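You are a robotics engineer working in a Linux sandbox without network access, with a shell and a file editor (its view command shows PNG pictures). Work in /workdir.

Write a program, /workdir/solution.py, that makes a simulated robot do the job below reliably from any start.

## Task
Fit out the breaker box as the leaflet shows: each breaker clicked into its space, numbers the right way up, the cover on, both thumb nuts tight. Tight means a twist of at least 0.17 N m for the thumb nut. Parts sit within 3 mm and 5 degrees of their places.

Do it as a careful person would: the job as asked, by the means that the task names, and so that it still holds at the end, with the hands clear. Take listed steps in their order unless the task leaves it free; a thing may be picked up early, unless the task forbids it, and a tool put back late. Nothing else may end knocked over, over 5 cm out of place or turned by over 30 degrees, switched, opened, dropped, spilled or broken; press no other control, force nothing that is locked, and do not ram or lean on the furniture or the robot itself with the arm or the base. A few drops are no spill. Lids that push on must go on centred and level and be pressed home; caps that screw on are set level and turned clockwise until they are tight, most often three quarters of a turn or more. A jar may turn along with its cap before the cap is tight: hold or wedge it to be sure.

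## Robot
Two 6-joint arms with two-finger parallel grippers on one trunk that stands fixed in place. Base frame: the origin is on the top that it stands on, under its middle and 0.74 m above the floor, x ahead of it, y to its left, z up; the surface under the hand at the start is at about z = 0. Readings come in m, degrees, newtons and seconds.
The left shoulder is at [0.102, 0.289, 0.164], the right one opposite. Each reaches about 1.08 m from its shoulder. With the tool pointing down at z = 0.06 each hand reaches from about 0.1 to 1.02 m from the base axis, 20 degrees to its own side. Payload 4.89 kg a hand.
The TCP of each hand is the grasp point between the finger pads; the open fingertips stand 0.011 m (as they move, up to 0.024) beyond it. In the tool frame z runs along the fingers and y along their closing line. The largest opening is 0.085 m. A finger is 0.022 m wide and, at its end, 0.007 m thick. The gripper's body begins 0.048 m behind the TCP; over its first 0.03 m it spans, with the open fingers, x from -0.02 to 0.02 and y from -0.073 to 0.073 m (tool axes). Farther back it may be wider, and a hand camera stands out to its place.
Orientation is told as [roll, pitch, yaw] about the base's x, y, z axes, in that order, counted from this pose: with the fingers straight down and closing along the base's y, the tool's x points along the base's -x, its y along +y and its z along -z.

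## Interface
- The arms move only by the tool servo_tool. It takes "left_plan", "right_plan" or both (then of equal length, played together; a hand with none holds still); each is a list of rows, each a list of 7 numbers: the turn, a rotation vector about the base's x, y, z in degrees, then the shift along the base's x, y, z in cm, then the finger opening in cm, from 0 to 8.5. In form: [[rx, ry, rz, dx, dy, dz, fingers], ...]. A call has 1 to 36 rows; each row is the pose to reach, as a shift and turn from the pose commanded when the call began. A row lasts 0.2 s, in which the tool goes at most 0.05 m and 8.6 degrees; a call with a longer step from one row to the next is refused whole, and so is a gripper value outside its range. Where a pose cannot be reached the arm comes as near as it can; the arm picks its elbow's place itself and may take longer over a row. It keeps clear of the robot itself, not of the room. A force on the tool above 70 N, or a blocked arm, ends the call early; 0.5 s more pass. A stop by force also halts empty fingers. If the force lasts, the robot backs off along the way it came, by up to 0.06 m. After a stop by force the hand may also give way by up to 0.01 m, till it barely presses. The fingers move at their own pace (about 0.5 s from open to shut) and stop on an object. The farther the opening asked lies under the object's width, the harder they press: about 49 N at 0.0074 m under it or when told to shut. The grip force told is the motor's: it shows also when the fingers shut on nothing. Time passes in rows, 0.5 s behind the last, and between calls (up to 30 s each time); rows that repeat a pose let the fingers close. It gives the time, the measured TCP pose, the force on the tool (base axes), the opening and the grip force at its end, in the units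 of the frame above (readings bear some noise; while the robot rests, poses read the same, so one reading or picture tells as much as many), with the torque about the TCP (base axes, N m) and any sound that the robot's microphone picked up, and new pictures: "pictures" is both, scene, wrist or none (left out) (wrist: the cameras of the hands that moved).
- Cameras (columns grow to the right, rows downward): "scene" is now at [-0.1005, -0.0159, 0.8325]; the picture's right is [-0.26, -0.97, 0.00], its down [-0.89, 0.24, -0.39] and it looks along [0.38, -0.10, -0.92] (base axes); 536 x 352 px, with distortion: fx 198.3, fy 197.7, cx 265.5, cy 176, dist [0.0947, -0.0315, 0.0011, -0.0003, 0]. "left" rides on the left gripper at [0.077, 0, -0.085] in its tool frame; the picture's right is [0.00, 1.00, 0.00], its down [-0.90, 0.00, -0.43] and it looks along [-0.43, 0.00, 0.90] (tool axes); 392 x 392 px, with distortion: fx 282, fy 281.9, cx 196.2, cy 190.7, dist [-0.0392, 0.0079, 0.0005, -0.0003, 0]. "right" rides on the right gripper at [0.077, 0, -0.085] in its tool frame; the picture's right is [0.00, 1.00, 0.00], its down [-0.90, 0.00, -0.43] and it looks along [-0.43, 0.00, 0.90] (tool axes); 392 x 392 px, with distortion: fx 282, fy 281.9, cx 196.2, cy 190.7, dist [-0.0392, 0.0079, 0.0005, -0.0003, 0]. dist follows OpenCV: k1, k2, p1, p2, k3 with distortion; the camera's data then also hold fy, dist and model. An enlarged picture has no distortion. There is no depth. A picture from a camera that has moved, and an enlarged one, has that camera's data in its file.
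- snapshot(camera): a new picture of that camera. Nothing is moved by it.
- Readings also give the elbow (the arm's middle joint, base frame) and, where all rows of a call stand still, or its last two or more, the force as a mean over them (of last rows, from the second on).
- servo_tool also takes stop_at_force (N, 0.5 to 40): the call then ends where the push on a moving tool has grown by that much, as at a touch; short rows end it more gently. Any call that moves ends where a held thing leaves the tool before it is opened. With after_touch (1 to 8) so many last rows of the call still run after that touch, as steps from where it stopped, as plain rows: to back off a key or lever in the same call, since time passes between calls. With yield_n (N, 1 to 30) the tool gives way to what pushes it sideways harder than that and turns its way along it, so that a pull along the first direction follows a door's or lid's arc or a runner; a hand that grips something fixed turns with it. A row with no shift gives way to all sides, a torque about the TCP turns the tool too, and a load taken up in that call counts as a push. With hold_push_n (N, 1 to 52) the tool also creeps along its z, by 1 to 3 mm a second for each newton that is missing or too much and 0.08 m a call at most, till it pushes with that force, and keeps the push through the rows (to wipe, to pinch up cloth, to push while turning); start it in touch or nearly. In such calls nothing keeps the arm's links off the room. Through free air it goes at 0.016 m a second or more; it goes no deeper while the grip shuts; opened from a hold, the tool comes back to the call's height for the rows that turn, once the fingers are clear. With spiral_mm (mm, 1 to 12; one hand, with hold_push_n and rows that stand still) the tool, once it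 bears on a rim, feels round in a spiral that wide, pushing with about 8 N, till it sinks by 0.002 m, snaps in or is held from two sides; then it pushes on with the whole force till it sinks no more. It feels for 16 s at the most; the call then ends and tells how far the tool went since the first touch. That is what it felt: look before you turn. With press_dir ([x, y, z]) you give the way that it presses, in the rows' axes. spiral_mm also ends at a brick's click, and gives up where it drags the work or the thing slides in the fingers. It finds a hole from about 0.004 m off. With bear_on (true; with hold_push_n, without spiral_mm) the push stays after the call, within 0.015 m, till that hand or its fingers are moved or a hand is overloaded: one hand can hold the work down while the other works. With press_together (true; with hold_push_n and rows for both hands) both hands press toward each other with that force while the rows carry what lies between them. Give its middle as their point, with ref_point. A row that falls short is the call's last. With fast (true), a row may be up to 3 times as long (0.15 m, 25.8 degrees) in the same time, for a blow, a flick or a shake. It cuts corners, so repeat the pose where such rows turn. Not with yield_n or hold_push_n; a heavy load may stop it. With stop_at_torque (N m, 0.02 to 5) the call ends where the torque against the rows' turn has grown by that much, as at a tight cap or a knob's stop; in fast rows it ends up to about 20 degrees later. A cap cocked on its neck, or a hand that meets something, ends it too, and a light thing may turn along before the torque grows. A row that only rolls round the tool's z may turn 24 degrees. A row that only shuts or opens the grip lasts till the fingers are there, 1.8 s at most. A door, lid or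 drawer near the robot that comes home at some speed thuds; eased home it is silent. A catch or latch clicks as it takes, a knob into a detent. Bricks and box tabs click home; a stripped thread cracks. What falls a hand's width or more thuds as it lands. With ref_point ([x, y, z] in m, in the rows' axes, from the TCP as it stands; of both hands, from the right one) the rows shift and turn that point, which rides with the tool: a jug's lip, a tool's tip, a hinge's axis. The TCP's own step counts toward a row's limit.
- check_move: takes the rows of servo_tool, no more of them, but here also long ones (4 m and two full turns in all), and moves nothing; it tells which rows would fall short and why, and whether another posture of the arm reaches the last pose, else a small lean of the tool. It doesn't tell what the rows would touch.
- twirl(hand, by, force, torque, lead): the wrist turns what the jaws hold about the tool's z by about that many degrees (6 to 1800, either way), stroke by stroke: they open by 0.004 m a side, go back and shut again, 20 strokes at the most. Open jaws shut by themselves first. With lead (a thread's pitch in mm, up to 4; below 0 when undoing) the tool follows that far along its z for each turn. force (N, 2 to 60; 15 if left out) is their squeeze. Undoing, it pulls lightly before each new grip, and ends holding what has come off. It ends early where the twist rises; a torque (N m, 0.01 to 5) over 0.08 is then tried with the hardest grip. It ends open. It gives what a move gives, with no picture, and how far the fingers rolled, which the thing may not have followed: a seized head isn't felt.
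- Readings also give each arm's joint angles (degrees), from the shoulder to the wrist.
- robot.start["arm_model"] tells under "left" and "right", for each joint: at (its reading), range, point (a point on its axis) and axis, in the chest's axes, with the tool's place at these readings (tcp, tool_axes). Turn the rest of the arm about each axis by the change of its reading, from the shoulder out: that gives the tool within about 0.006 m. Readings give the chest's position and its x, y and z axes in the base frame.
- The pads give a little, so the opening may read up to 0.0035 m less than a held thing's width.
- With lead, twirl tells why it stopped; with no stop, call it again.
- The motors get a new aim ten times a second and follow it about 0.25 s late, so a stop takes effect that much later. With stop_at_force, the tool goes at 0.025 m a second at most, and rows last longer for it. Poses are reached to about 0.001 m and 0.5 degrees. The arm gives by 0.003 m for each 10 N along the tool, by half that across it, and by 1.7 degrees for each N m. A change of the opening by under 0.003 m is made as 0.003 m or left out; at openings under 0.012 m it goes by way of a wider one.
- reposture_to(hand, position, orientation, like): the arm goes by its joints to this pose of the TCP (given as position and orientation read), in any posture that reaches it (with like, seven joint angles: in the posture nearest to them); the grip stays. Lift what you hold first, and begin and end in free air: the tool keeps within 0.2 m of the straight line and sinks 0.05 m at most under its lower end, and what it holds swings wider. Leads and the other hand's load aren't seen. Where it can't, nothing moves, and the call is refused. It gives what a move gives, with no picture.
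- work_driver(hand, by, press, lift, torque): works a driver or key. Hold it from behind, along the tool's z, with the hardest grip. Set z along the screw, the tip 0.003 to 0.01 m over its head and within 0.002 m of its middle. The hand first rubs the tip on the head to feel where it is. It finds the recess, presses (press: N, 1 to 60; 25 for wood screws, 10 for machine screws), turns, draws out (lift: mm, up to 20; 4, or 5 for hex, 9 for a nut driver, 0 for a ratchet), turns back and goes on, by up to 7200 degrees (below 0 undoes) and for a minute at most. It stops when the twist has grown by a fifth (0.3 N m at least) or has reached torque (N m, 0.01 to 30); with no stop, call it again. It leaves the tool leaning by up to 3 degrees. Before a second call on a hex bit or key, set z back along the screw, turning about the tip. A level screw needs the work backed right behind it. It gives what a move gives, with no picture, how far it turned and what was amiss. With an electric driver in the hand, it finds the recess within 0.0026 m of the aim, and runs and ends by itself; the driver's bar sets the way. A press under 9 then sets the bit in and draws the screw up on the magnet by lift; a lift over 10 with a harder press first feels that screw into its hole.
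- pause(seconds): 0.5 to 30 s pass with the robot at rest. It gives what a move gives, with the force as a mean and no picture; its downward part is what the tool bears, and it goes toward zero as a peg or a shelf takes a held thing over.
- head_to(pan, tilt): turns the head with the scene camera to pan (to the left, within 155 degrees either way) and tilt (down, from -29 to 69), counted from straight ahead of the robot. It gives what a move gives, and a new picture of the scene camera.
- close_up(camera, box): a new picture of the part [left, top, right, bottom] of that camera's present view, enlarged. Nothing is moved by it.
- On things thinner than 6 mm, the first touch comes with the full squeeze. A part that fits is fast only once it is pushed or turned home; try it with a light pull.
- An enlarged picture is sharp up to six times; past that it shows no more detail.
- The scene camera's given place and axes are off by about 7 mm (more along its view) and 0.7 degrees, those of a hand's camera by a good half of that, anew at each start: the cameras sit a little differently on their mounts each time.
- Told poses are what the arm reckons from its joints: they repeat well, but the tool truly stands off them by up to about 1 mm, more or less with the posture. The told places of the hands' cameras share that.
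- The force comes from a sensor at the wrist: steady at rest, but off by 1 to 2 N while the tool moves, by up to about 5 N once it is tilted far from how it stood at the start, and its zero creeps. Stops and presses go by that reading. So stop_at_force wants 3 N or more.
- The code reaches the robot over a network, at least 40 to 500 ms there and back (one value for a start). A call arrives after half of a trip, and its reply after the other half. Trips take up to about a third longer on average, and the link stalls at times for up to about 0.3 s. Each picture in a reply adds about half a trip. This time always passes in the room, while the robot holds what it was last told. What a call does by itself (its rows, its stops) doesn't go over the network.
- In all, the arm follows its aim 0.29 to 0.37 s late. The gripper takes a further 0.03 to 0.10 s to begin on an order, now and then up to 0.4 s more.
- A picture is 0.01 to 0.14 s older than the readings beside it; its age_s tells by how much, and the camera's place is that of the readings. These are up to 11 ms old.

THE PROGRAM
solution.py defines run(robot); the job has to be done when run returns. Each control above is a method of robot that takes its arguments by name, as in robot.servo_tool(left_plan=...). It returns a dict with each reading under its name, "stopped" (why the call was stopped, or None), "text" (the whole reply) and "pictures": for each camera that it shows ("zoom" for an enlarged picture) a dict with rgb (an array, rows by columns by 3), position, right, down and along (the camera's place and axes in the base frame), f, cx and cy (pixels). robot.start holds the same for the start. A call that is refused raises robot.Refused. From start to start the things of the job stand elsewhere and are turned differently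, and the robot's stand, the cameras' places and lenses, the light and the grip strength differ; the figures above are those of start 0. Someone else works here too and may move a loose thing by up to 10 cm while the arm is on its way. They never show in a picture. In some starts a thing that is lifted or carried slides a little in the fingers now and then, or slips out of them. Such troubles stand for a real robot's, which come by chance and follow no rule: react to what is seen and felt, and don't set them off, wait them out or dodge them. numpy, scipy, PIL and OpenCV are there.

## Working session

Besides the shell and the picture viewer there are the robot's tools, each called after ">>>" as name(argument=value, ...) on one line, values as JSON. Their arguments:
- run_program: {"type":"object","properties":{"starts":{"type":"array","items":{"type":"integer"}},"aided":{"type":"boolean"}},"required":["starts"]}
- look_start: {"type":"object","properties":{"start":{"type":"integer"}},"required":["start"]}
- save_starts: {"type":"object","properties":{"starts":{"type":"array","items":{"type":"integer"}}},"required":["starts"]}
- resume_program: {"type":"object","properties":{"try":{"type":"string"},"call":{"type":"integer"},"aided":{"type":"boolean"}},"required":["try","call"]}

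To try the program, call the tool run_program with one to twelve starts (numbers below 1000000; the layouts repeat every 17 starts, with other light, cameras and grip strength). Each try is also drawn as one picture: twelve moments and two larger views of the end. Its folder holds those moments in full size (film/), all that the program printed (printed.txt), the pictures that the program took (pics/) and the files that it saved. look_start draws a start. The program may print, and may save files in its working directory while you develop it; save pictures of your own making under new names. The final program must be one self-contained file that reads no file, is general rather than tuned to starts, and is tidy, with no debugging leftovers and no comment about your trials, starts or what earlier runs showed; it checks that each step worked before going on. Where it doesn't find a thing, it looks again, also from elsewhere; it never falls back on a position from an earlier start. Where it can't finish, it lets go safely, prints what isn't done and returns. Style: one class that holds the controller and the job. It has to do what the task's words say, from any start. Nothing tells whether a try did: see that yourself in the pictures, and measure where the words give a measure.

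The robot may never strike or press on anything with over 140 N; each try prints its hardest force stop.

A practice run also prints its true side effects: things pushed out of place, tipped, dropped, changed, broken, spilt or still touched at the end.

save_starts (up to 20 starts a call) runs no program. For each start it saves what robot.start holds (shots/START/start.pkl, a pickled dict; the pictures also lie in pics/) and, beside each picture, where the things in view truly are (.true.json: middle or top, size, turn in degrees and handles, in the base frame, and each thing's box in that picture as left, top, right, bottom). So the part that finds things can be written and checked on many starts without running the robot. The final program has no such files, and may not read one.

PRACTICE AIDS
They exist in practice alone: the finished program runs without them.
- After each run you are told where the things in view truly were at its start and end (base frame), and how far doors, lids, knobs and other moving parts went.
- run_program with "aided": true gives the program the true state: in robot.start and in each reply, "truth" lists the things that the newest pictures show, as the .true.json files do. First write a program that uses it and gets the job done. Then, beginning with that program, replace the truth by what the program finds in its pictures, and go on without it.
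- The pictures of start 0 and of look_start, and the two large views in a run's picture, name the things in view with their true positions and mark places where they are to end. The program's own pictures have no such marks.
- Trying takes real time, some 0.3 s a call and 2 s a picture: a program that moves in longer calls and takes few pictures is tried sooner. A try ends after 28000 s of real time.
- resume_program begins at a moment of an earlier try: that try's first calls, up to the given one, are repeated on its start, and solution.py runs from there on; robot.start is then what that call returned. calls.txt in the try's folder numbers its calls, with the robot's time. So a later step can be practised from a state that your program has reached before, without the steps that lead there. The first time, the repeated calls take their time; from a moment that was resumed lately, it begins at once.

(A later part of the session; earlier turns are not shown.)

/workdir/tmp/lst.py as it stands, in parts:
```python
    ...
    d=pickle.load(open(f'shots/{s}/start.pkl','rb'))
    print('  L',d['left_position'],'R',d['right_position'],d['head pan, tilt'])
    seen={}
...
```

View /workdir/tmp/scenes0.png

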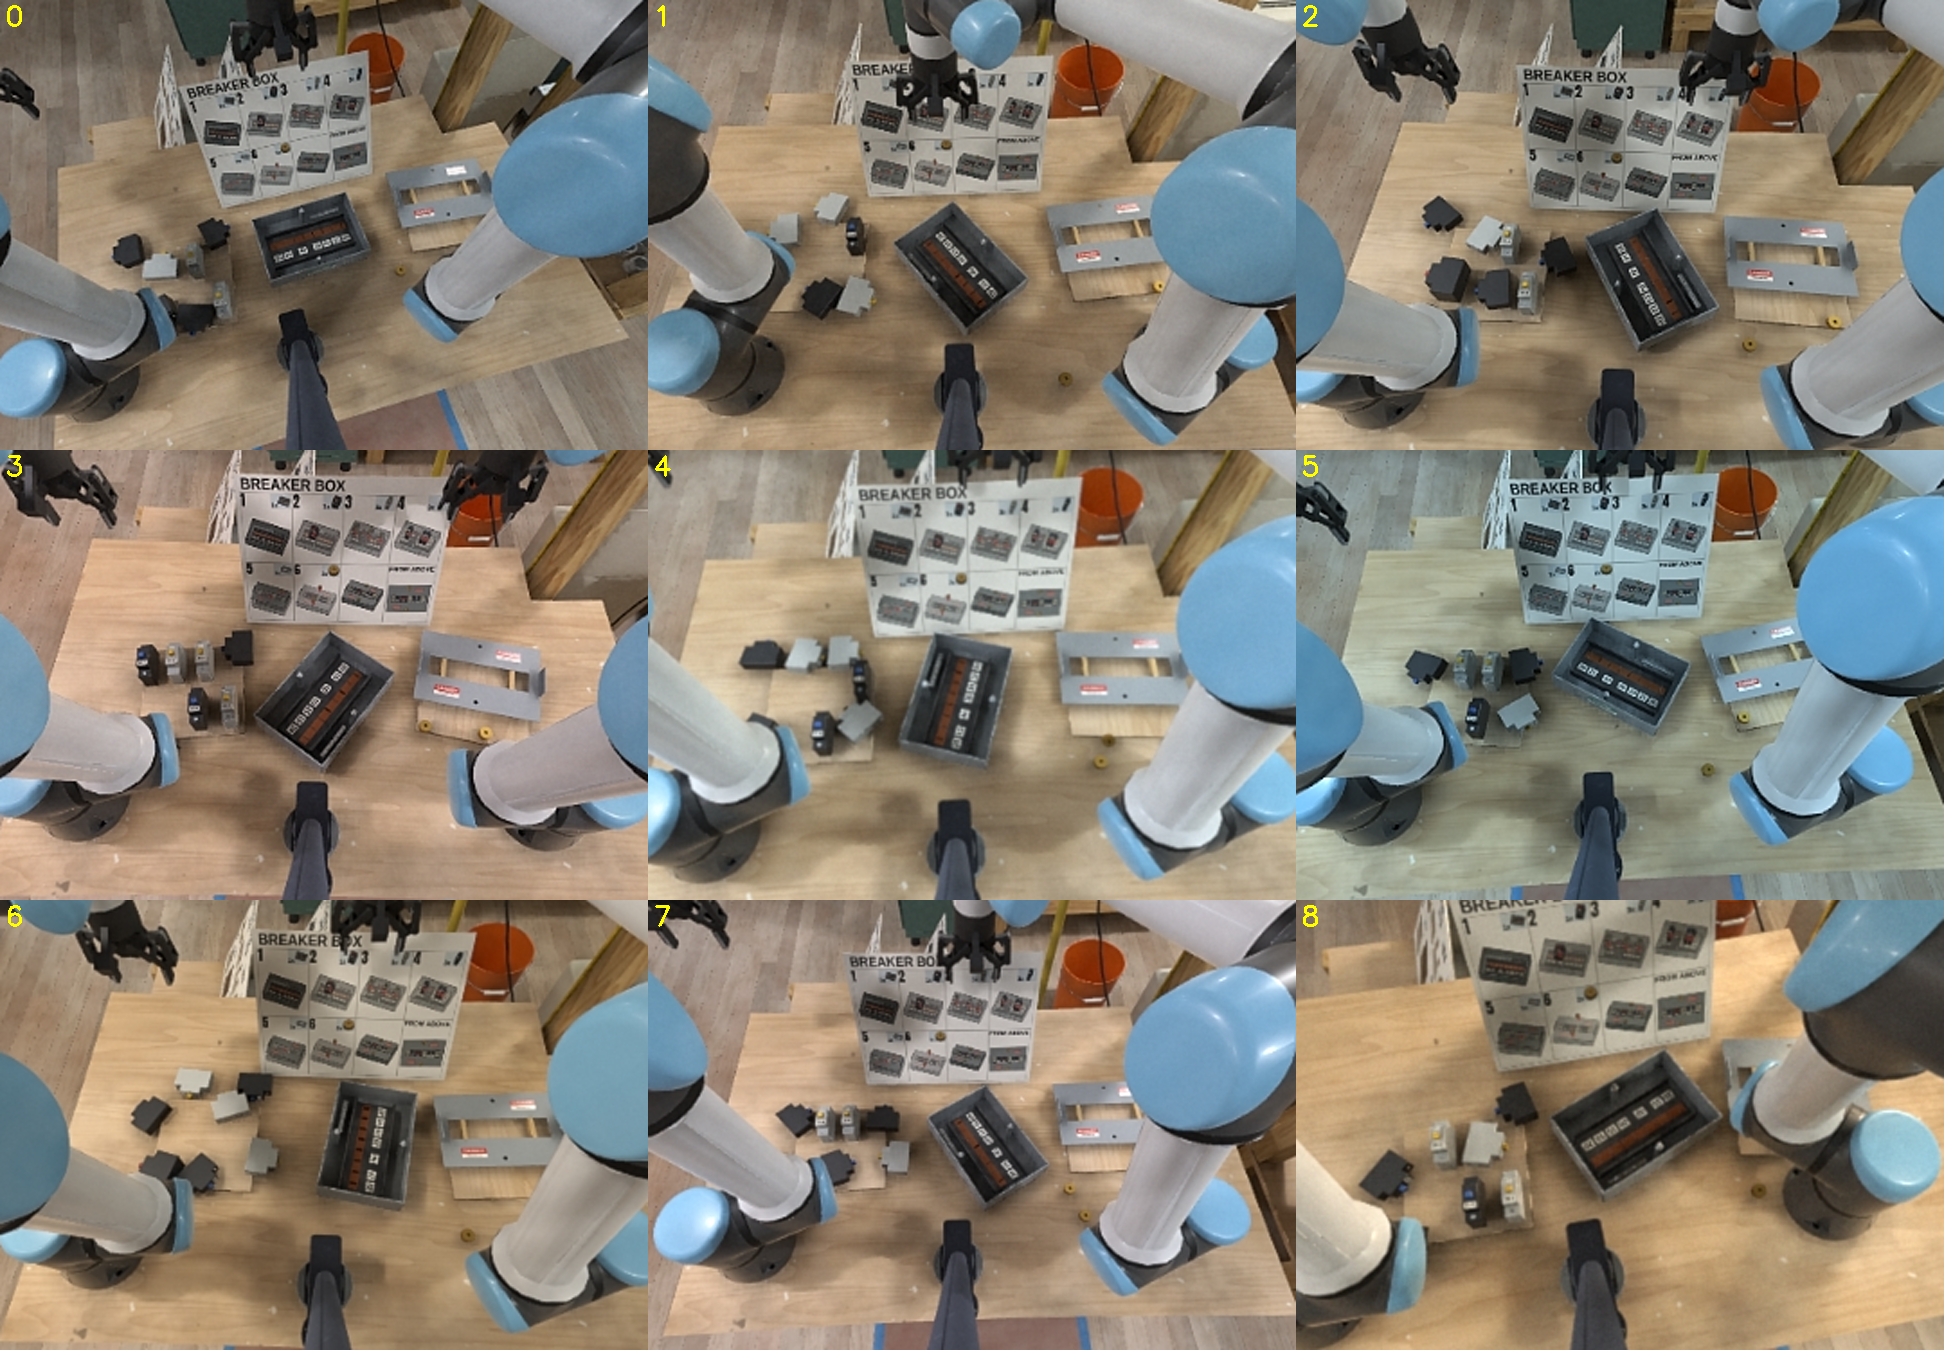

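```bash
cd /workdir; cat > solution.py <<'E'
import numpy as np, cv2, pickle
from scipy.spatial.transform import Rotation as Rot
R0=np.diag([-1.,1,-1])
def run(robot):
    st=robot.start
    print(st.get('truth'))
    def save(n,p): 
        cv2.imwrite(n+'.png',p['rgb'][:,:,::-1]); pickle.dump(p,open(n+'.pkl','wb'))
    def rp(hand,pos,ori):
        try:
            r=robot.reposture_to(hand=hand,position=pos,orientation=ori); print(r['text']); return r
        except robot.Refused as e: print('refused',e)
    rp('right',[0.40,-0.55,0.35],[0,0,0])
    r=robot.head_to(pan=-8,tilt=55); print(r['text'])
    p=r['pictures']['scene']; save('scene',p)
    def proj(p,X):
        d=np.array(X)-p['position']; z=d@p['along']
        return np.array([p['cx']+p['f']*(d@p['right'])/z,p['cy']+p['f']*(d@p['down'])/z])
    c=proj(p,[0.51,-0.1,0.133])
    r=robot.close_up(camera='scene',box=[int(c[0]-60),int(c[1]-45),int(c[0]+60),int(c[1]+45)]); print(r['text']); save('leaf',r['pictures']['zoom'])
    print({k:(v if k!='rgb' else v.shape) for k,v in r['pictures']['zoom'].items()})
    c=proj(p,[0.256,-0.09,0.03])
    r=robot.close_up(camera='scene',box=[int(c[0]-40),int(c[1]-30),int(c[0]+40),int(c[1]+30)]); save('box',r['pictures']['zoom'])
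    c=proj(p,[0.256,0.24,0.03])
    r=robot.close_up(camera='scene',box=[int(c[0]-45),int(c[1]-45),int(c[0]+45),int(c[1]+45)]); save('brk',r['pictures']['zoom'])
    rp('right',[0.32,-0.1,0.30],[0,-25,0])
    r=robot.snapshot(camera='right'); save('r1',r['pictures']['right'])
    for i,b in enumerate([[0,0,196,196],[196,0,392,196],[0,120,196,316],[196,120,392,316]]):
        r=robot.close_up(camera='right',box=b); save('r1_%d'%i,r['pictures']['zoom'])
    print({k:(v if k!='rgb' else v.shape) for k,v in r['pictures']['zoom'].items()})
    rp('right',[0.27,-0.09,0.20],[0,15,0])
    r=robot.snapshot(camera='right'); save('r2',r['pictures']['right'])
    r=robot.close_up(camera='right',box=[60,60,332,332]); save('r2z',r['pictures']['zoom'])
    print(r.get('truth'))
E
```

```text
(no output)
```

>>> run_program(starts=[0], aided=true)

```text
start 0: the program ran to its end; ended at 6 s after 14 calls; force stops 1, the hardest at 70 N; side effects: none; picture: runs/003_start0/film.png
truly, at the start (base frame, m): breaker box middle [0.256, -0.09, 0.034], turned -87.0 degrees; slotted steel cover middle [0.298, -0.455, 0.036], turned -95.0 degrees; ground-fault breaker middle [0.156, 0.144, 0.044], turned -93.0 degrees; single breaker middle [0.343, 0.349, 0.017], turned 55.0 degrees; double breaker middle [0.156, 0.287, 0.034], turned 166.0 degrees; ground-fault breaker middle [0.285, 0.269, 0.021], turned 39.0 degrees; single breaker middle [0.341, 0.132, 0.018], turned -3.0 degrees; single breaker middle [0.132, 0.212, 0.021], turned 140.0 degrees; ground-fault breaker middle [0.269, 0.189, 0.044], turned -93.0 degrees; thumb nut middle [0.122, -0.283, 0.008], turned 161.0 degrees; leaflet middle [0.51, -0.1, 0.133], turned -90.0 degrees
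truly, at the end (base frame, m): breaker box middle [0.256, -0.09, 0.034], turned -87.0 degrees; slotted steel cover middle [0.298, -0.455, 0.036], turned -95.0 degrees; ground-fault breaker middle [0.156, 0.144, 0.044], turned -93.0 degrees; single breaker middle [0.343, 0.349, 0.017], turned 55.0 degrees; double breaker middle [0.156, 0.287, 0.034], turned 166.0 degrees; ground-fault breaker middle [0.285, 0.269, 0.021], turned 39.0 degrees; single breaker middle [0.341, 0.132, 0.018], turned -3.0 degrees; single breaker middle [0.132, 0.212, 0.021], turned 140.0 degrees; ground-fault breaker middle [0.269, 0.189, 0.044], turned -93.0 degrees; thumb nut middle [0.122, -0.283, 0.008], turned 161.0 degrees; leaflet middle [0.51, -0.1, 0.133], turned -90.0 degrees; breaker board middle [0.215, 0.221, 0.005], turned -93.0 degrees; cover board middle [0.269, -0.453, 0.012], turned -95.0 degrees
ning: 0.0853
left_finger_force: 0.0
left_joint angles: [-17.8, 2.1, 0.0, 101.7, 103.8, 90.0, -17.9]
left_elbow: [0.0769, 0.4179, 0.589]
right_position: [0.2704, -0.0899, 0.2002]
right_orientation: [-0.1, 14.8, 0.1]
right_wrist_force: [0.3, -0.4, -0.2]
right_torque: [0.06, 0.04, 0.01]
right_opening: 0.0853
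right_finger_force: 0.1
right_joint angles: [32.3, -8.2, 0.0, 117.4, 96.5, 82.3, 31.3]
right_elbow: [0.005, -0.447, 0.585]
chest position: [0.0001, -0.0, 0.164]
chest axes: [[1.0, 0.0, 0.0], [0.0, 1.0, 0.0], [0.0, 0.0, 1.0]]
head pan, tilt: [-8.0, 55.0]
stops so far: 1, the hardest at 70 N
[{'name': 'breaker box', 'centre': [0.256, -0.09, 0.034], 'size': [0.25, 0.17, 0.067], 'yaw': -87.0, 'tilt': 0, 'foot_top_z': [0.0, 0.067]}, {'name': 'slotted steel cover', 'centre': [0.298, -0.455, 0.036], 'size': [0.25, 0.17, 0.026], 'yaw': -95.0, 'tilt': 0, 'foot_top_z': [0.023, 0.049]}, {'name': 'ground-fault breaker', 'centre': [0.156, 0.144, 0.044], 'size': [0.025, 0.076, 0.069], 'yaw': -93.0, 'tilt': 0, 'foot_top_z': [0.009, 0.078]}, {'name': 'single breaker', 'centre': [0.343, 0.349, 0.017], 'size': [0.025, 0.076, 0.069], 'yaw': 55.0, 'tilt': 96, 'foot_top_z': [-0.002, 0.036]}, {'name': 'double breaker', 'centre': [0.156, 0.287, 0.034], 'size': [0.05, 0.076, 0.069], 'yaw': 166.0, 'tilt': 90, 'foot_top_z': [0.009, 0.059]}, {'name': 'ground-fault breaker', 'centre': [0.285, 0.269, 0.021], 'size': [0.025, 0.076, 0.069], 'yaw': 39.0, 'tilt': 90, 'foot_top_z': [0.009, 0.034]}, {'name': 'single breaker', 'centre': [0.341, 0.132, 0.018], 'size': [0.025, 0.076, 0.069], 'yaw': -3.0, 'tilt': 93, 'foot_top_z': [-0.001, 0.037]}, {'name': 'single breaker', 'centre': [0.132, 0.212, 0.021], 'size': [0.025, 0.076, 0.069], 'yaw': 140.0, 'tilt': 90, 'foot_top_z': [0.009, 0.034]}, {'name': 'ground-fault breaker', 'centre': [0.269, 0.189, 0.044], 'size': [0.025, 0.076, 0.069], 'yaw': -93.0, 'tilt': 0, 'foot_top_z': [0.009, 0.078]}, {'name': 'thumb nut', 'centre': [0.122, -0.283, 0.008], 'size': [0.025, 0.025, 0.016], 'yaw': 161.0, 'tilt': 0, 'foot_top_z': [0.0, 0.016]}, {'name': 'leaflet', 'centre':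 [0.51, -0.1, 0.133], 'size': [0.42, 0.193, 0.265], 'yaw': -90.0, 'tilt': 0, 'foot_top_z': [0.0, 0.265]}, {'name': 'breaker board', 'centre': [0.215, 0.221, 0.005], 'size': [0.21, 0.21, 0.009], 'yaw': -93.0, 'tilt': 0, 'foot_top_z': [0.0, 0.009]}, {'name': 'cover board', 'centre': [0.269, -0.453, 0.012], 'size': [0.22, 0.235, 0.023], 'yaw': -95.0, 'tilt': 0, 'foot_top_z': [0.0, 0.023]}]
```

```bash
cd /workdir; ls runs/003_start0 runs/003_start0/*/; cat runs/003_start0/calls.txt; grep -n -v "^left\|^chest" runs/003_start0/printed.txt | cut -c1-400 | head -80
```

```text
runs/003_start0:
box.pkl
box.png
brk.pkl
brk.png
calls.txt
film
film.png
leaf.pkl
leaf.png
pics
printed.txt
r1.pkl
r1.png
r1_0.pkl
r1_0.png
r1_1.pkl
r1_1.png
r1_2.pkl
r1_2.png
r1_3.pkl
r1_3.png
r2.pkl
r2.png
r2z.pkl
r2z.png
scene.pkl
scene.png
solution.py

runs/003_start0/film/:
00_0s.png
01_0s.png
02_0s.png
03_2s.png
04_2s.png
05_2s.png
06_2s.png
07_2s.png
08_2s.png
09_6s.png
10_6s.png
11_6s.png

runs/003_start0/pics/:
000_left.json
000_left.png
000_right.json
000_right.png
000_scene.json
000_scene.png
002_scene.json
002_scene.png
003_zoom.json
003_zoom.png
004_zoom.json
004_zoom.png
005_zoom.json
005_zoom.png
007_right.json
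007_right.png
008_zoom.json
008_zoom.png
009_zoom.json
009_zoom.png
010_zoom.json
010_zoom.png
011_zoom.json
011_zoom.png
013_right.json
013_right.png
014_zoom.json
014_zoom.png
1 1.3 s reposture_to
2 2.5 s head_to
3 2.6 s close_up
4 2.7 s close_up
5 2.8 s close_up
6 4.3 s reposture_to
7 4.4 s snapshot
8 4.5 s close_up
9 4.5 s close_up
10 4.6 s close_up
11 4.7 s close_up
12 6.1 s reposture_to
13 6.2 s snapshot
14 6.2 s close_up
1:[{'name': 'breaker box', 'centre': [0.256, -0.09, 0.034], 'size': [0.25, 0.17, 0.067], 'yaw': -87.0, 'tilt': 0, 'foot_top_z': [0.0, 0.067]}, {'name': 'slotted steel cover', 'centre': [0.298, -0.455, 0.036], 'size': [0.25, 0.17, 0.026], 'yaw': -95.0, 'tilt': 0, 'foot_top_z': [0.023, 0.049]}, {'name': 'ground-fault breaker', 'centre': [0.156, 0.144, 0.044], 'size': [0.025, 0.076, 0.069], 'yaw': -9
2:time_s: 1.3
11:right_position: [0.4941, -0.1785, 0.3562]
12:right_orientation: [0.1, 0.0, 0.8]
13:right_wrist_force: [-0.5, 4.6, 0.0]
14:right_torque: [-0.52, -0.06, 0.21]
15:right_opening: 0.0853
16:right_finger_force: 0.0
17:right_joint angles: [13.4, -1.8, 0.0, 90.5, 88.7, 89.9, 12.6]
18:right_elbow: [0.0449, -0.416, 0.5889]
21:head pan, tilt: [-15.0, 66.9]
22:stops so far: 1, the hardest at 70 N
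23:stopped (right hand): the force on the tool passed its limit at 70 N (the readings are from after the stop); the commanded pose is now the measured one
24:time_s: 2.5
33:right_position: [0.4941, -0.1786, 0.3562]
34:right_orientation: [0.1, 0.0, 0.8]
35:right_wrist_force: [-0.5, 4.5, -0.1]
36:right_torque: [-0.5, -0.08, 0.21]
37:right_opening: 0.0853
38:right_finger_force: 0.0
39:right_joint angles: [13.4, -1.8, 0.0, 90.5, 88.7, 89.9, 12.6]
40:right_elbow: [0.0449, -0.416, 0.5889]
43:head pan, tilt: [-8.0, 55.0]
44:stops so far: 1, the hardest at 70 N
45:3.91 times; it has an f, cx and cy of its own
46:{'position': array([-0.0839, -0.0106,  0.8469]), 'right': array([-1.383e-01, -9.904e-01,  1.000e-04]), 'down': array([-0.8113,  0.1133, -0.5736]), 'along': array([ 0.5681, -0.0794, -0.8191]), 'f': 776.2, 'cx': 265.9, 'cy': 245.1, 'age_s': 0.037, 'rgb': (351, 536, 3)}
47:time_s: 4.3
56:right_position: [0.3199, -0.0999, 0.2995]
57:right_orientation: [-0.2, -25.2, 0.0]
58:right_wrist_force: [0.0, 0.1, -0.1]
59:right_torque: [0.03, 0.01, -0.04]
60:right_opening: 0.0853
61:right_finger_force: 0.0
62:right_joint angles: [41.9, -20.4, 0.0, 121.6, 120.5, 106.7, 39.1]
63:right_elbow: [-0.055, -0.514, 0.5618]
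66:head pan, tilt: [-8.0, 55.0]
67:stops so far: 1, the hardest at 70 N
68:{'position': array([ 0.214 , -0.1003,  0.344 ]), 'right': array([ 1.3e-03,  1.0e+00, -1.0e-04]), 'down': array([ 0.6354, -0.0008,  0.7722]), 'along': array([ 0.7722, -0.0011, -0.6354]), 'f': 550.6, 'cx': 0.2, 'cy': 141.3, 'age_s': 0.027, 'rgb': (392, 392, 3)}
69:time_s: 6.1
78:right_position: [0.2704, -0.0899, 0.2002]
79:right_orientation: [-0.1, 14.8, 0.1]
80:right_wrist_force: [0.3, -0.4, -0.2]
81:right_torque: [0.06, 0.04, 0.01]
82:right_opening: 0.0853
83:right_finger_force: 0.1
84:right_joint angles: [32.3, -8.2, 0.0, 117.4, 96.5, 82.3, 31.3]
85:right_elbow: [0.005, -0.447, 0.585]
88:head pan, tilt: [-8.0, 55.0]
89:stops so far: 1, the hardest at 70 N
90:[{'name': 'breaker box', 'centre': [0.256, -0.09, 0.034], 'size': [0.25, 0.17, 0.067], 'yaw': -87.0, 'tilt': 0, 'foot_top_z': [0.0, 0.067]}, {'name': 'slotted steel cover', 'centre': [0.298, -0.455, 0.036], 'size': [0.25, 0.17, 0.026], 'yaw': -95.0, 'tilt': 0, 'foot_top_z': [0.023, 0.049]}, {'name': 'ground-fault breaker', 'centre': [0.156, 0.144, 0.044], 'size': [0.025, 0.076, 0.069], 'yaw': -
```

View /workdir/runs/003_start0/film.png

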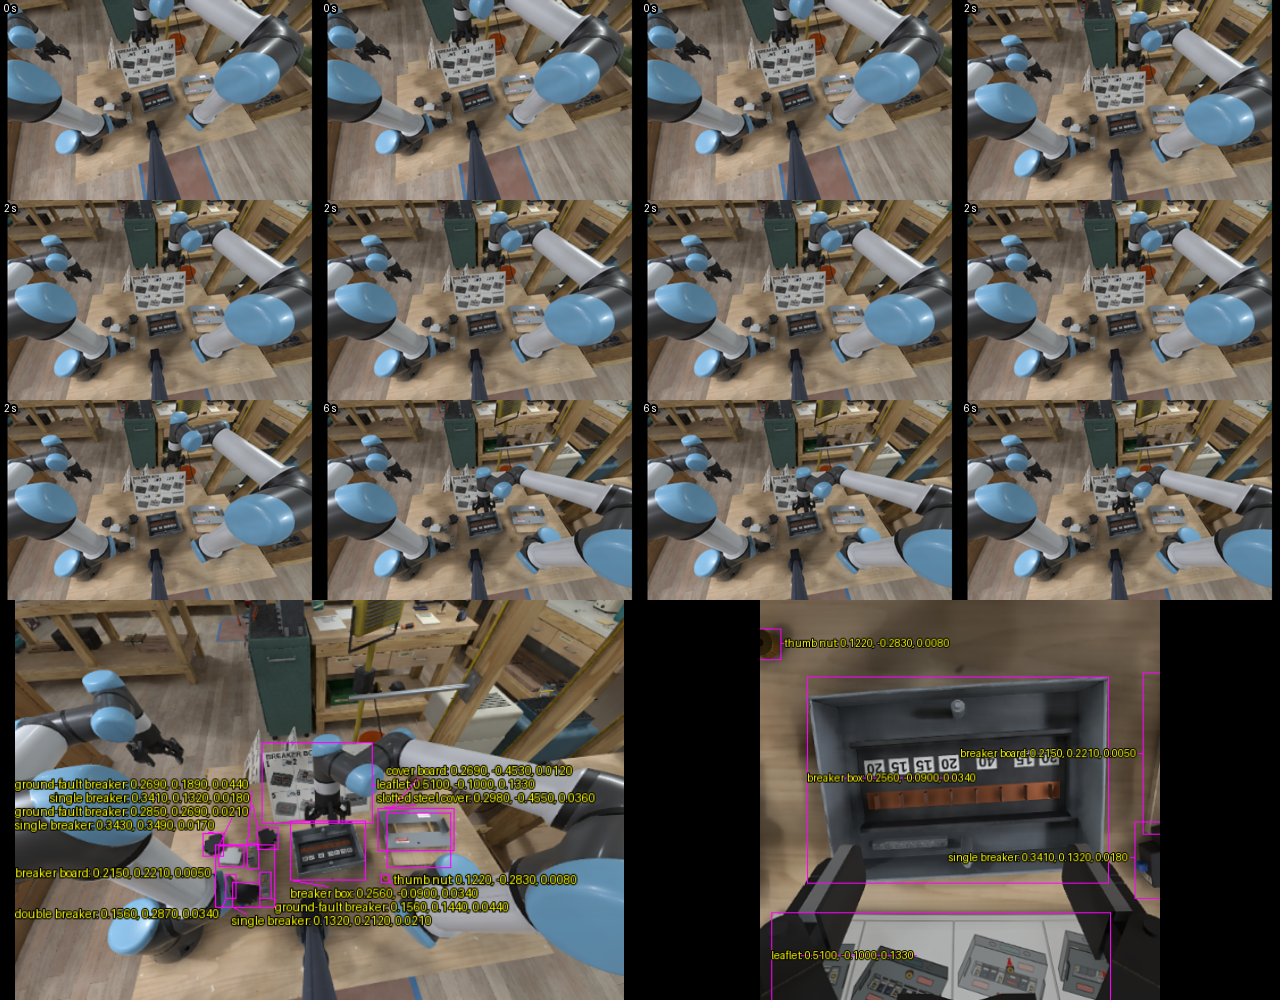

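```bash
cd /workdir/runs/003_start0; python3 -c "
import cv2,numpy as np
a=cv2.imread('scene.png');b=cv2.imread('film/11_6s.png');print(b.shape)
cv2.imwrite('/workdir/tmp/a.png',np.vstack([cv2.resize(a,None,fx=2.4,fy=2.4,interpolation=cv2.INTER_CUBIC),cv2.resize(b,(1286,845),interpolation=cv2.INTER_CUBIC)]))
ims=[cv2.imread(f'r1_{i}.png') for i in range(4)]
cv2.imwrite('/workdir/tmp/b.png',cv2.resize(np.vstack([np.hstack(ims[:2]),np.hstack(ims[2:])])[::-1,::-1],None,fx=1.8,fy=1.8,interpolation=cv2.INTER_CUBIC))
cv2.imwrite('/workdir/tmp/c.png',np.vstack([cv2.resize(cv2.imread(n+'.png'),(1072,704),interpolation=cv2.INTER_CUBIC) for n in ['leaf','box','brk']]))
"
```

```text
(400, 640, 3)
```

View /workdir/tmp/a.png

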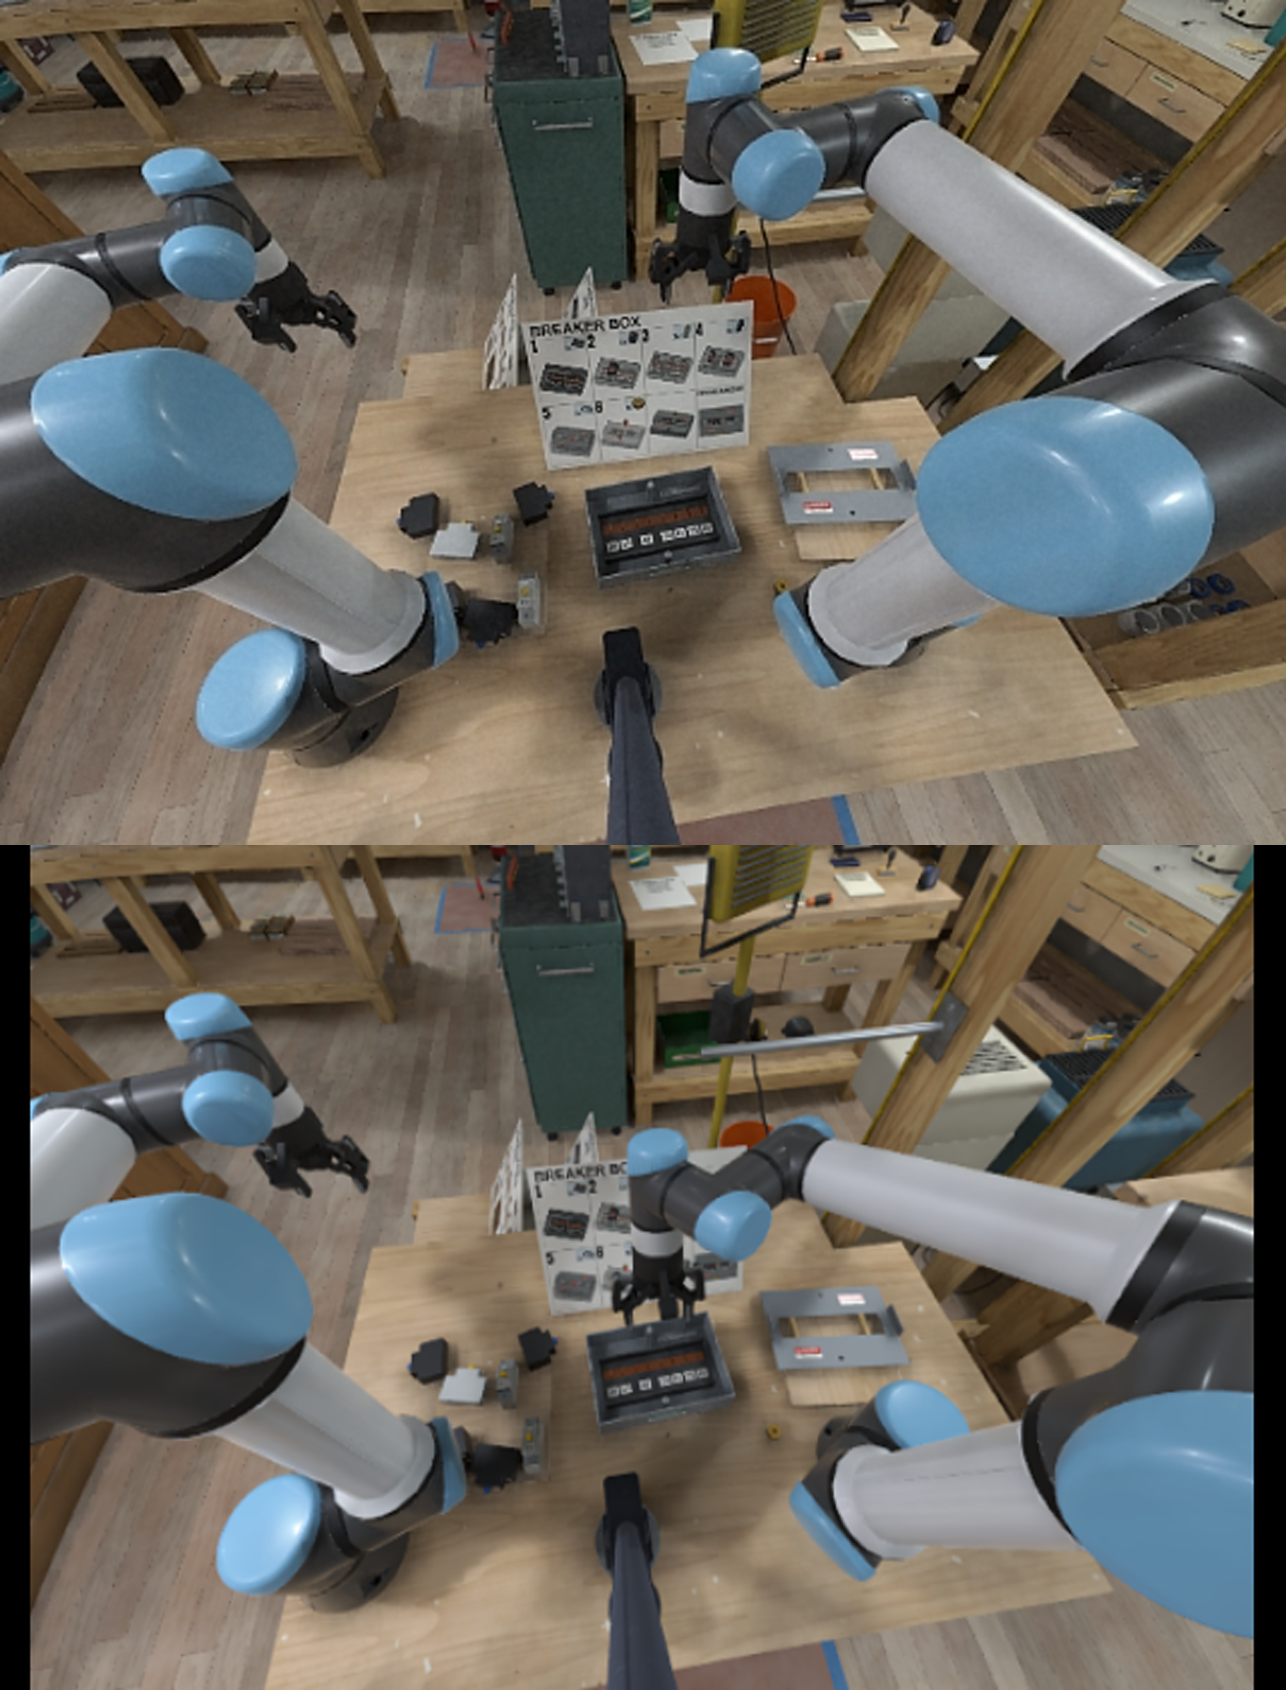

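View /workdir/tmp/b.png

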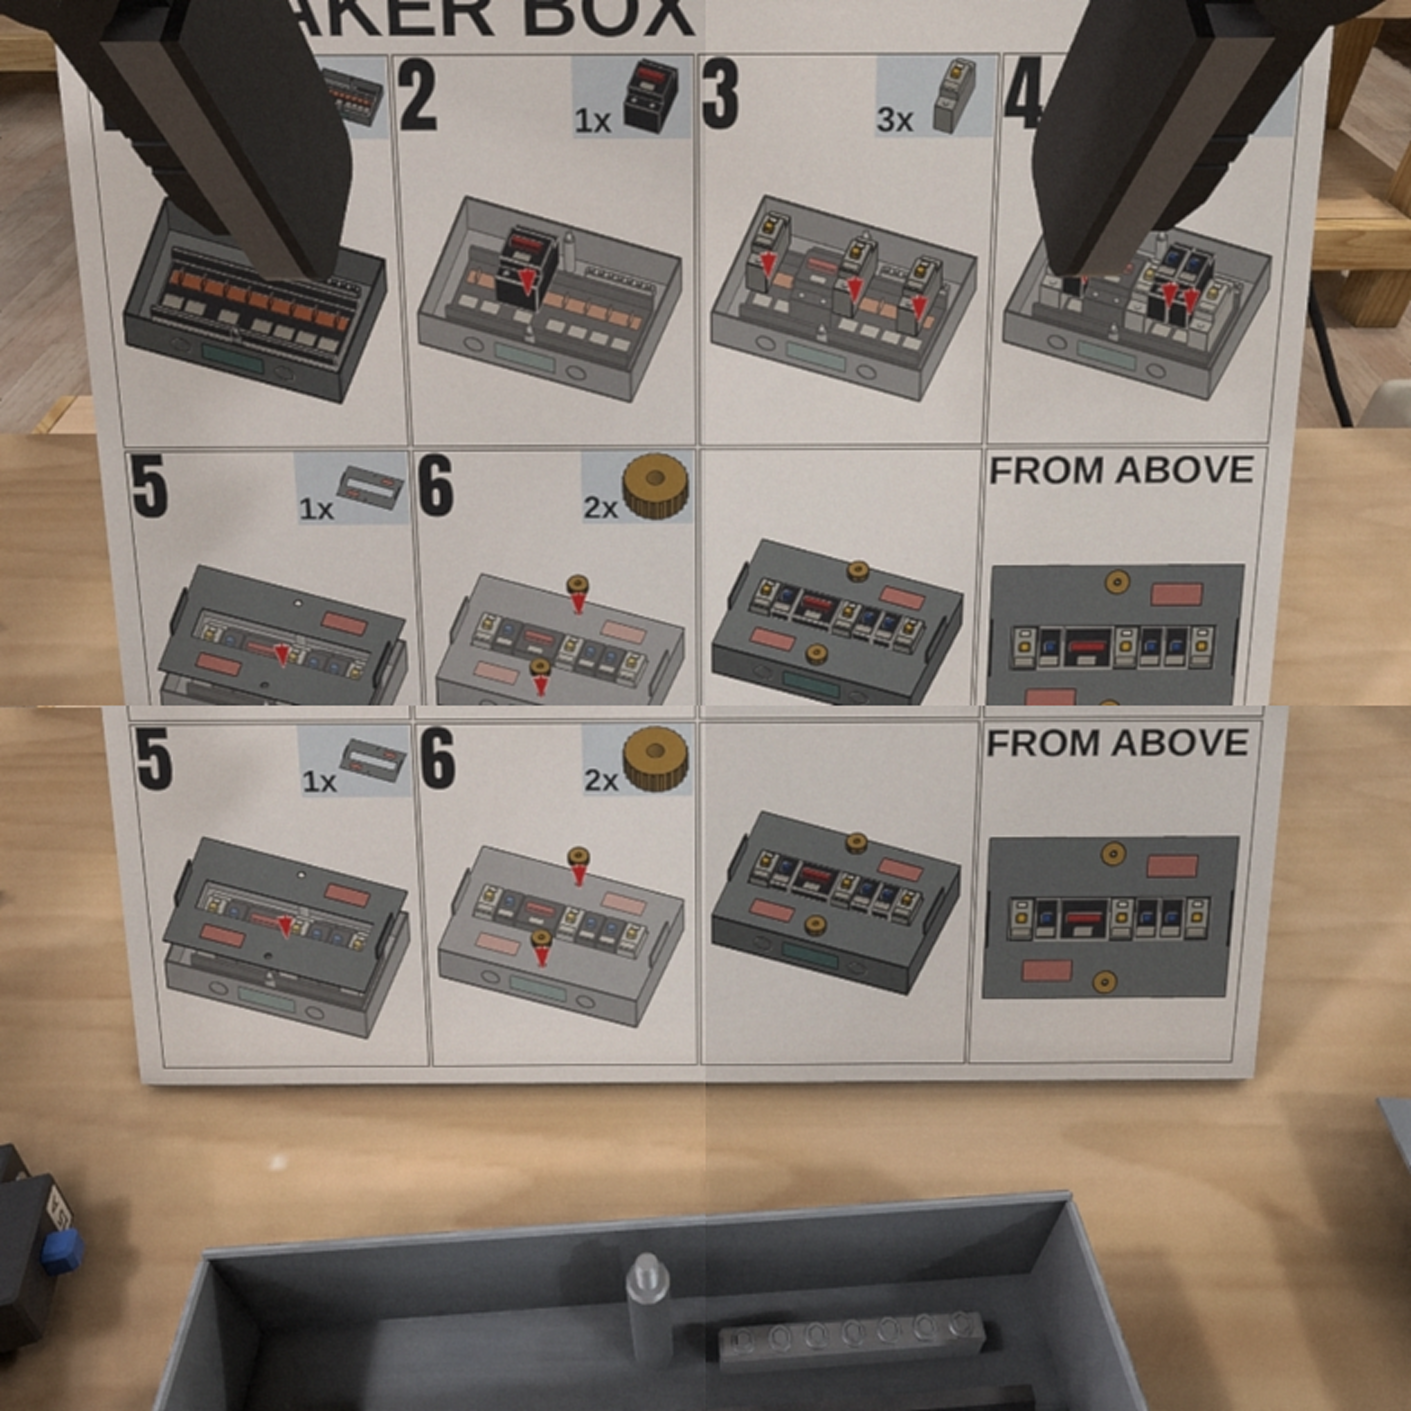

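View /workdir/tmp/c.png

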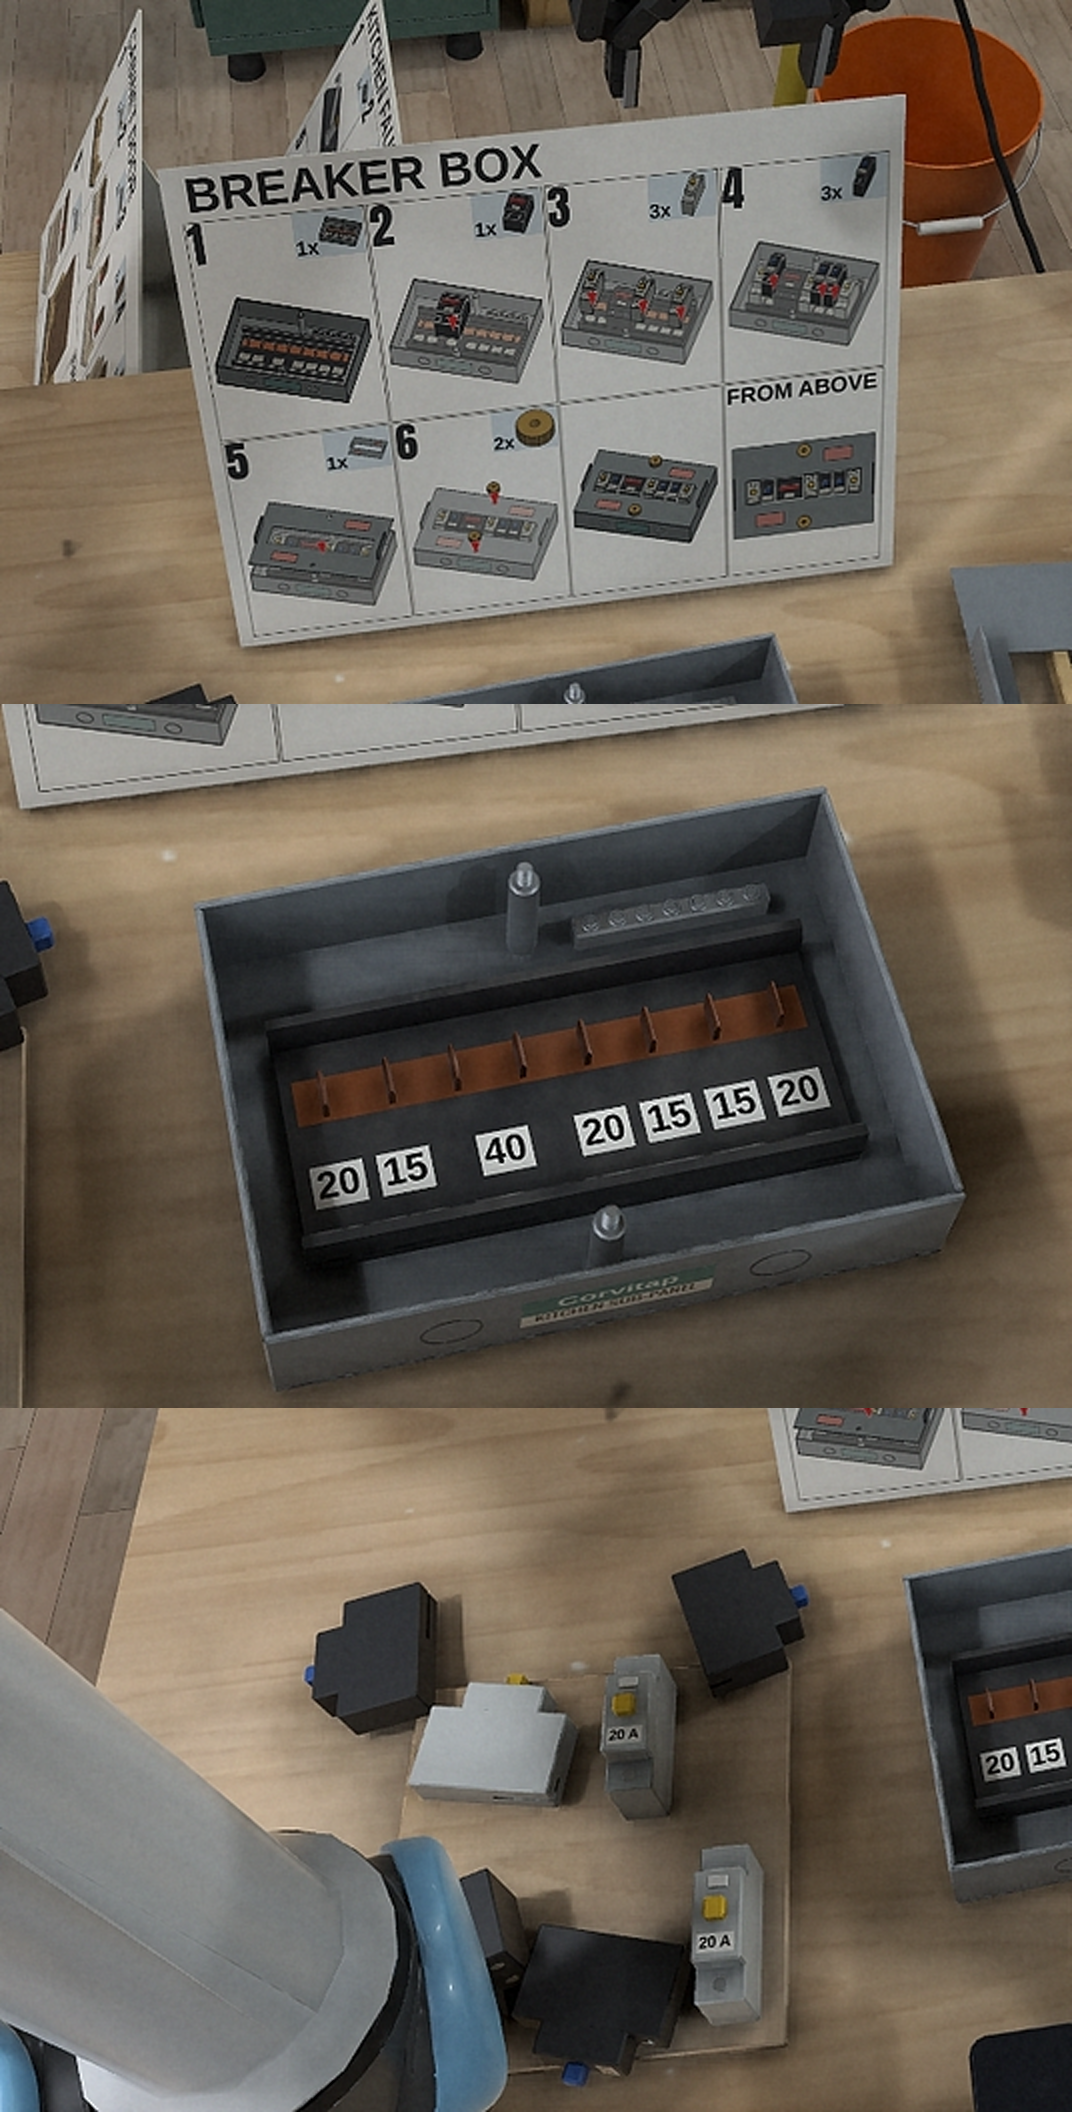

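```bash
cd /workdir; cat > dev.py <<'E'
import numpy as np, cv2, pickle, json
from scipy.spatial.transform import Rotation as Rot
R0=np.diag([-1.,1,-1])
def rpy2R(o): return Rot.from_euler('xyz',o,degrees=True).as_matrix()@R0
def R2rpy(R): return Rot.from_matrix(R@R0.T).as_euler('xyz',degrees=True)
CAMP=np.array([0.077,0,-0.085]); CAMR=np.array([[0,1,0],[-0.903,0,-0.4295],[-0.4295,0,0.903]]).T
u,_,vt=np.linalg.svd(CAMR); CAMR=u@vt
def proj(p,X):
    d=np.atleast_2d(X)-p['position']; z=d@p['along']; x=d@p['right']/z; y=d@p['down']/z
    if 'dist' in p:
        k1,k2,p1,p2,k3=p['dist']; r=x*x+y*y; s=1+k1*r+k2*r*r+k3*r**3
        x,y=x*s+2*p1*x*y+p2*(r+2*x*x),y*s+p1*(r+2*y*y)+2*p2*x*y
    return np.stack([p['cx']+p['f']*x,p['cy']+p.get('fy',p['f'])*y],-1)
def ray(p,uv):
    uv=np.atleast_2d(np.array(uv,float))
    K=np.array([[p['f'],0,p['cx']],[0,p.get('fy',p['f']),p['cy']],[0,0,1]])
    n=cv2.undistortPoints(uv[:,None],K,np.array(p.get('dist',np.zeros(5)),float))[:,0]
    d=n[:,:1]*p['right']+n[:,1:]*p['down']+p['along']
    return d/np.linalg.norm(d,axis=1,keepdims=True)
def onz(p,uv,z=0):
    d=ray(p,uv); return p['position']+d*((z-p['position'][2])/d[:,2:])
def tri(obs):
    A=np.zeros((3,3));b=np.zeros(3)
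    for p,uv in obs:
        d=ray(p,uv)[0];M=np.eye(3)-np.outer(d,d);A+=M;b+=M@p['position']
    return np.linalg.solve(A,b)
class Dev:
    def __init__(s,robot):
        s.r=robot; s.last=robot.start; s.cmd={h:s.pose(h) for h in('left','right')}
        s.grip={h:(8.5 if s.last[h+'_opening']>0.08 else s.last[h+'_opening']*100) for h in('left','right')}
    def pose(s,h): return np.array(s.last[h+'_position']),rpy2R(s.last[h+'_orientation'])
    def call(s,name,**k):
        r=getattr(s.r,name)(**k)
        if 'left_position' in r: s.last=r
        if r.get('stopped'):
            print(name,'STOPPED',r['stopped'])
            for h in('left','right'): s.cmd[h]=s.pose(h)
        return r
    def extra(s,r):
        return [l for l in r['text'].split('\n') if not l.startswith(('left_','right_','chest','head','time_s','truth'))]
    def state(s,h):
        r=s.last; return f"t={r['time_s']} {h} p={r[h+'_position']} o={r[h+'_orientation']} F={r[h+'_wrist_force']} T={r[h+'_torque']} open={r[h+'_opening']} gf={r[h+'_finger_force']} q={r[h+'_joint angles']} {s.extra(r)}"
    def rows(s,h,p,R,g,step=0.04,ang=8):
        p0,Ra=s.cmd[h]; dp=np.array(p)-p0; rv=Rot.from_matrix(R@Ra.T).as_rotvec(degrees=True)
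        n=int(max(1,np.ceil(np.linalg.norm(dp)/step),np.ceil(np.linalg.norm(rv)/ang)))
        return [[*map(float,rv*i/n),*map(float,dp*100*i/n),g] for i in range(1,n+1)]
    def move(s,h,p=None,R=None,g=None,step=0.04,hold=1,**k):
        p=s.cmd[h][0] if p is None else np.array(p,float); R=s.cmd[h][1] if R is None else R
        if np.shape(R)==(3,): R=rpy2R(R)
        if g is not None: s.grip[h]=g
        while True:
            rows=s.rows(h,p,R,s.grip[h],step); rows+= [rows[-1]]*hold
            part=rows[:36]
            p0,Ra=s.cmd[h]
            s.cmd[h]=(p0+np.array(part[-1][3:6])/100,Rot.from_rotvec(part[-1][:3],degrees=True).as_matrix()@Ra)
            r=s.call('servo_tool',**{h+'_plan':part},**k)
            if len(rows)<=36 or r.get('stopped'): break
        e=s.extra(r)
        if e: print('move',h,np.round(p,3),e)
        return r
    def campose(s,eye,target,yaw):
        # tool pose that puts camera at eye looking at target, picture-down toward yaw
        a=np.array(target,float)-eye; a/=np.linalg.norm(a)
        d=np.array([np.cos(np.radians(yaw)),np.sin(np.radians(yaw)),0]); 
        r=np.cross(d,a); r/=np.linalg.norm(r); d=np.cross(a,r)
        R=np.stack([r,d,a],1)@CAMR.T
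        return np.array(eye)-R@CAMP,R
    def save(s,n,p,h=None):
        p=dict(p)
        if h in('left','right'): p['tool']=s.pose(h); p['q']=s.last[h+'_joint angles']; p['open']=s.last[h+'_opening']
        p['truth']=s.last.get('truth')
        cv2.imwrite(n+'.png',p['rgb'][:,:,::-1]); pickle.dump(p,open(n+'.pkl','wb')); return p
    def snap(s,c,n): return s.save(n,s.call('snapshot',camera=c)['pictures'][c],c)
    def zoom(s,c,box,n): return s.save(n,s.call('close_up',camera=c,box=[int(v) for v in box])['pictures']['zoom'],c)
def load(n): return pickle.load(open(n+'.pkl','rb'))
E
cat > solution.py <<'E'
import sys; sys.path.insert(0,'/workdir')
from dev import *
def run(robot):
    d=Dev(robot)
    d.move('right',[0.33,-0.2,0.30]); print(d.state('right'))
    d.move('right',[0.25,-0.45,0.25]); print(d.state('right'))
    d.move('left',[0.35,0.40,0.35]);
    for i,(eye,t) in enumerate([([0.25,0.2,0.50],[0.6,-0.3,0.25]),([0.45,0.3,0.50],[0.6,-0.3,0.25]),([0.3,0.3,0.35],[0.6,-0.3,0.25]),([0.3,0.4,0.55],[0.5,0.4,0.0])]):
        yaw=np.degrees(np.arctan2(t[1]-eye[1],t[0]-eye[0]))
        p,R=d.campose(np.array(eye),t,yaw)
        d.move('left',p,R); print(d.state('left')); d.snap('left',f'l{i}')
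    d.move('left',[0.3,0.7,0.3],[0,0,0]); print(d.state('left'))
    r=d.call('head_to',pan=0,tilt=60); d.save('s0',r['pictures']['scene'])
    r=d.call('head_to',pan=-30,tilt=30); d.save('s1',r['pictures']['scene'])
    r=d.call('head_to',pan=40,tilt=40); d.save('s2',r['pictures']['scene'])
    r=d.call('head_to',pan=-90,tilt=40); d.save('s3',r['pictures']['scene'])
    for i,(eye,t) in enumerate([([0.2,0.5,0.45],[0.0,0.0,0.3]),([0.35,0.3,0.40],[0.0,0.0,0.3])]):
        yaw=np.degrees(np.arctan2(t[1]-eye[1],t[0]-eye[0]))
        p,R=d.campose(np.array(eye),t,yaw)
        rows=d.rows('left',p,R,8.5)
        print(d.call('check_move',left_plan=[rows[-1]]))
E
```

```text
(no output)
```

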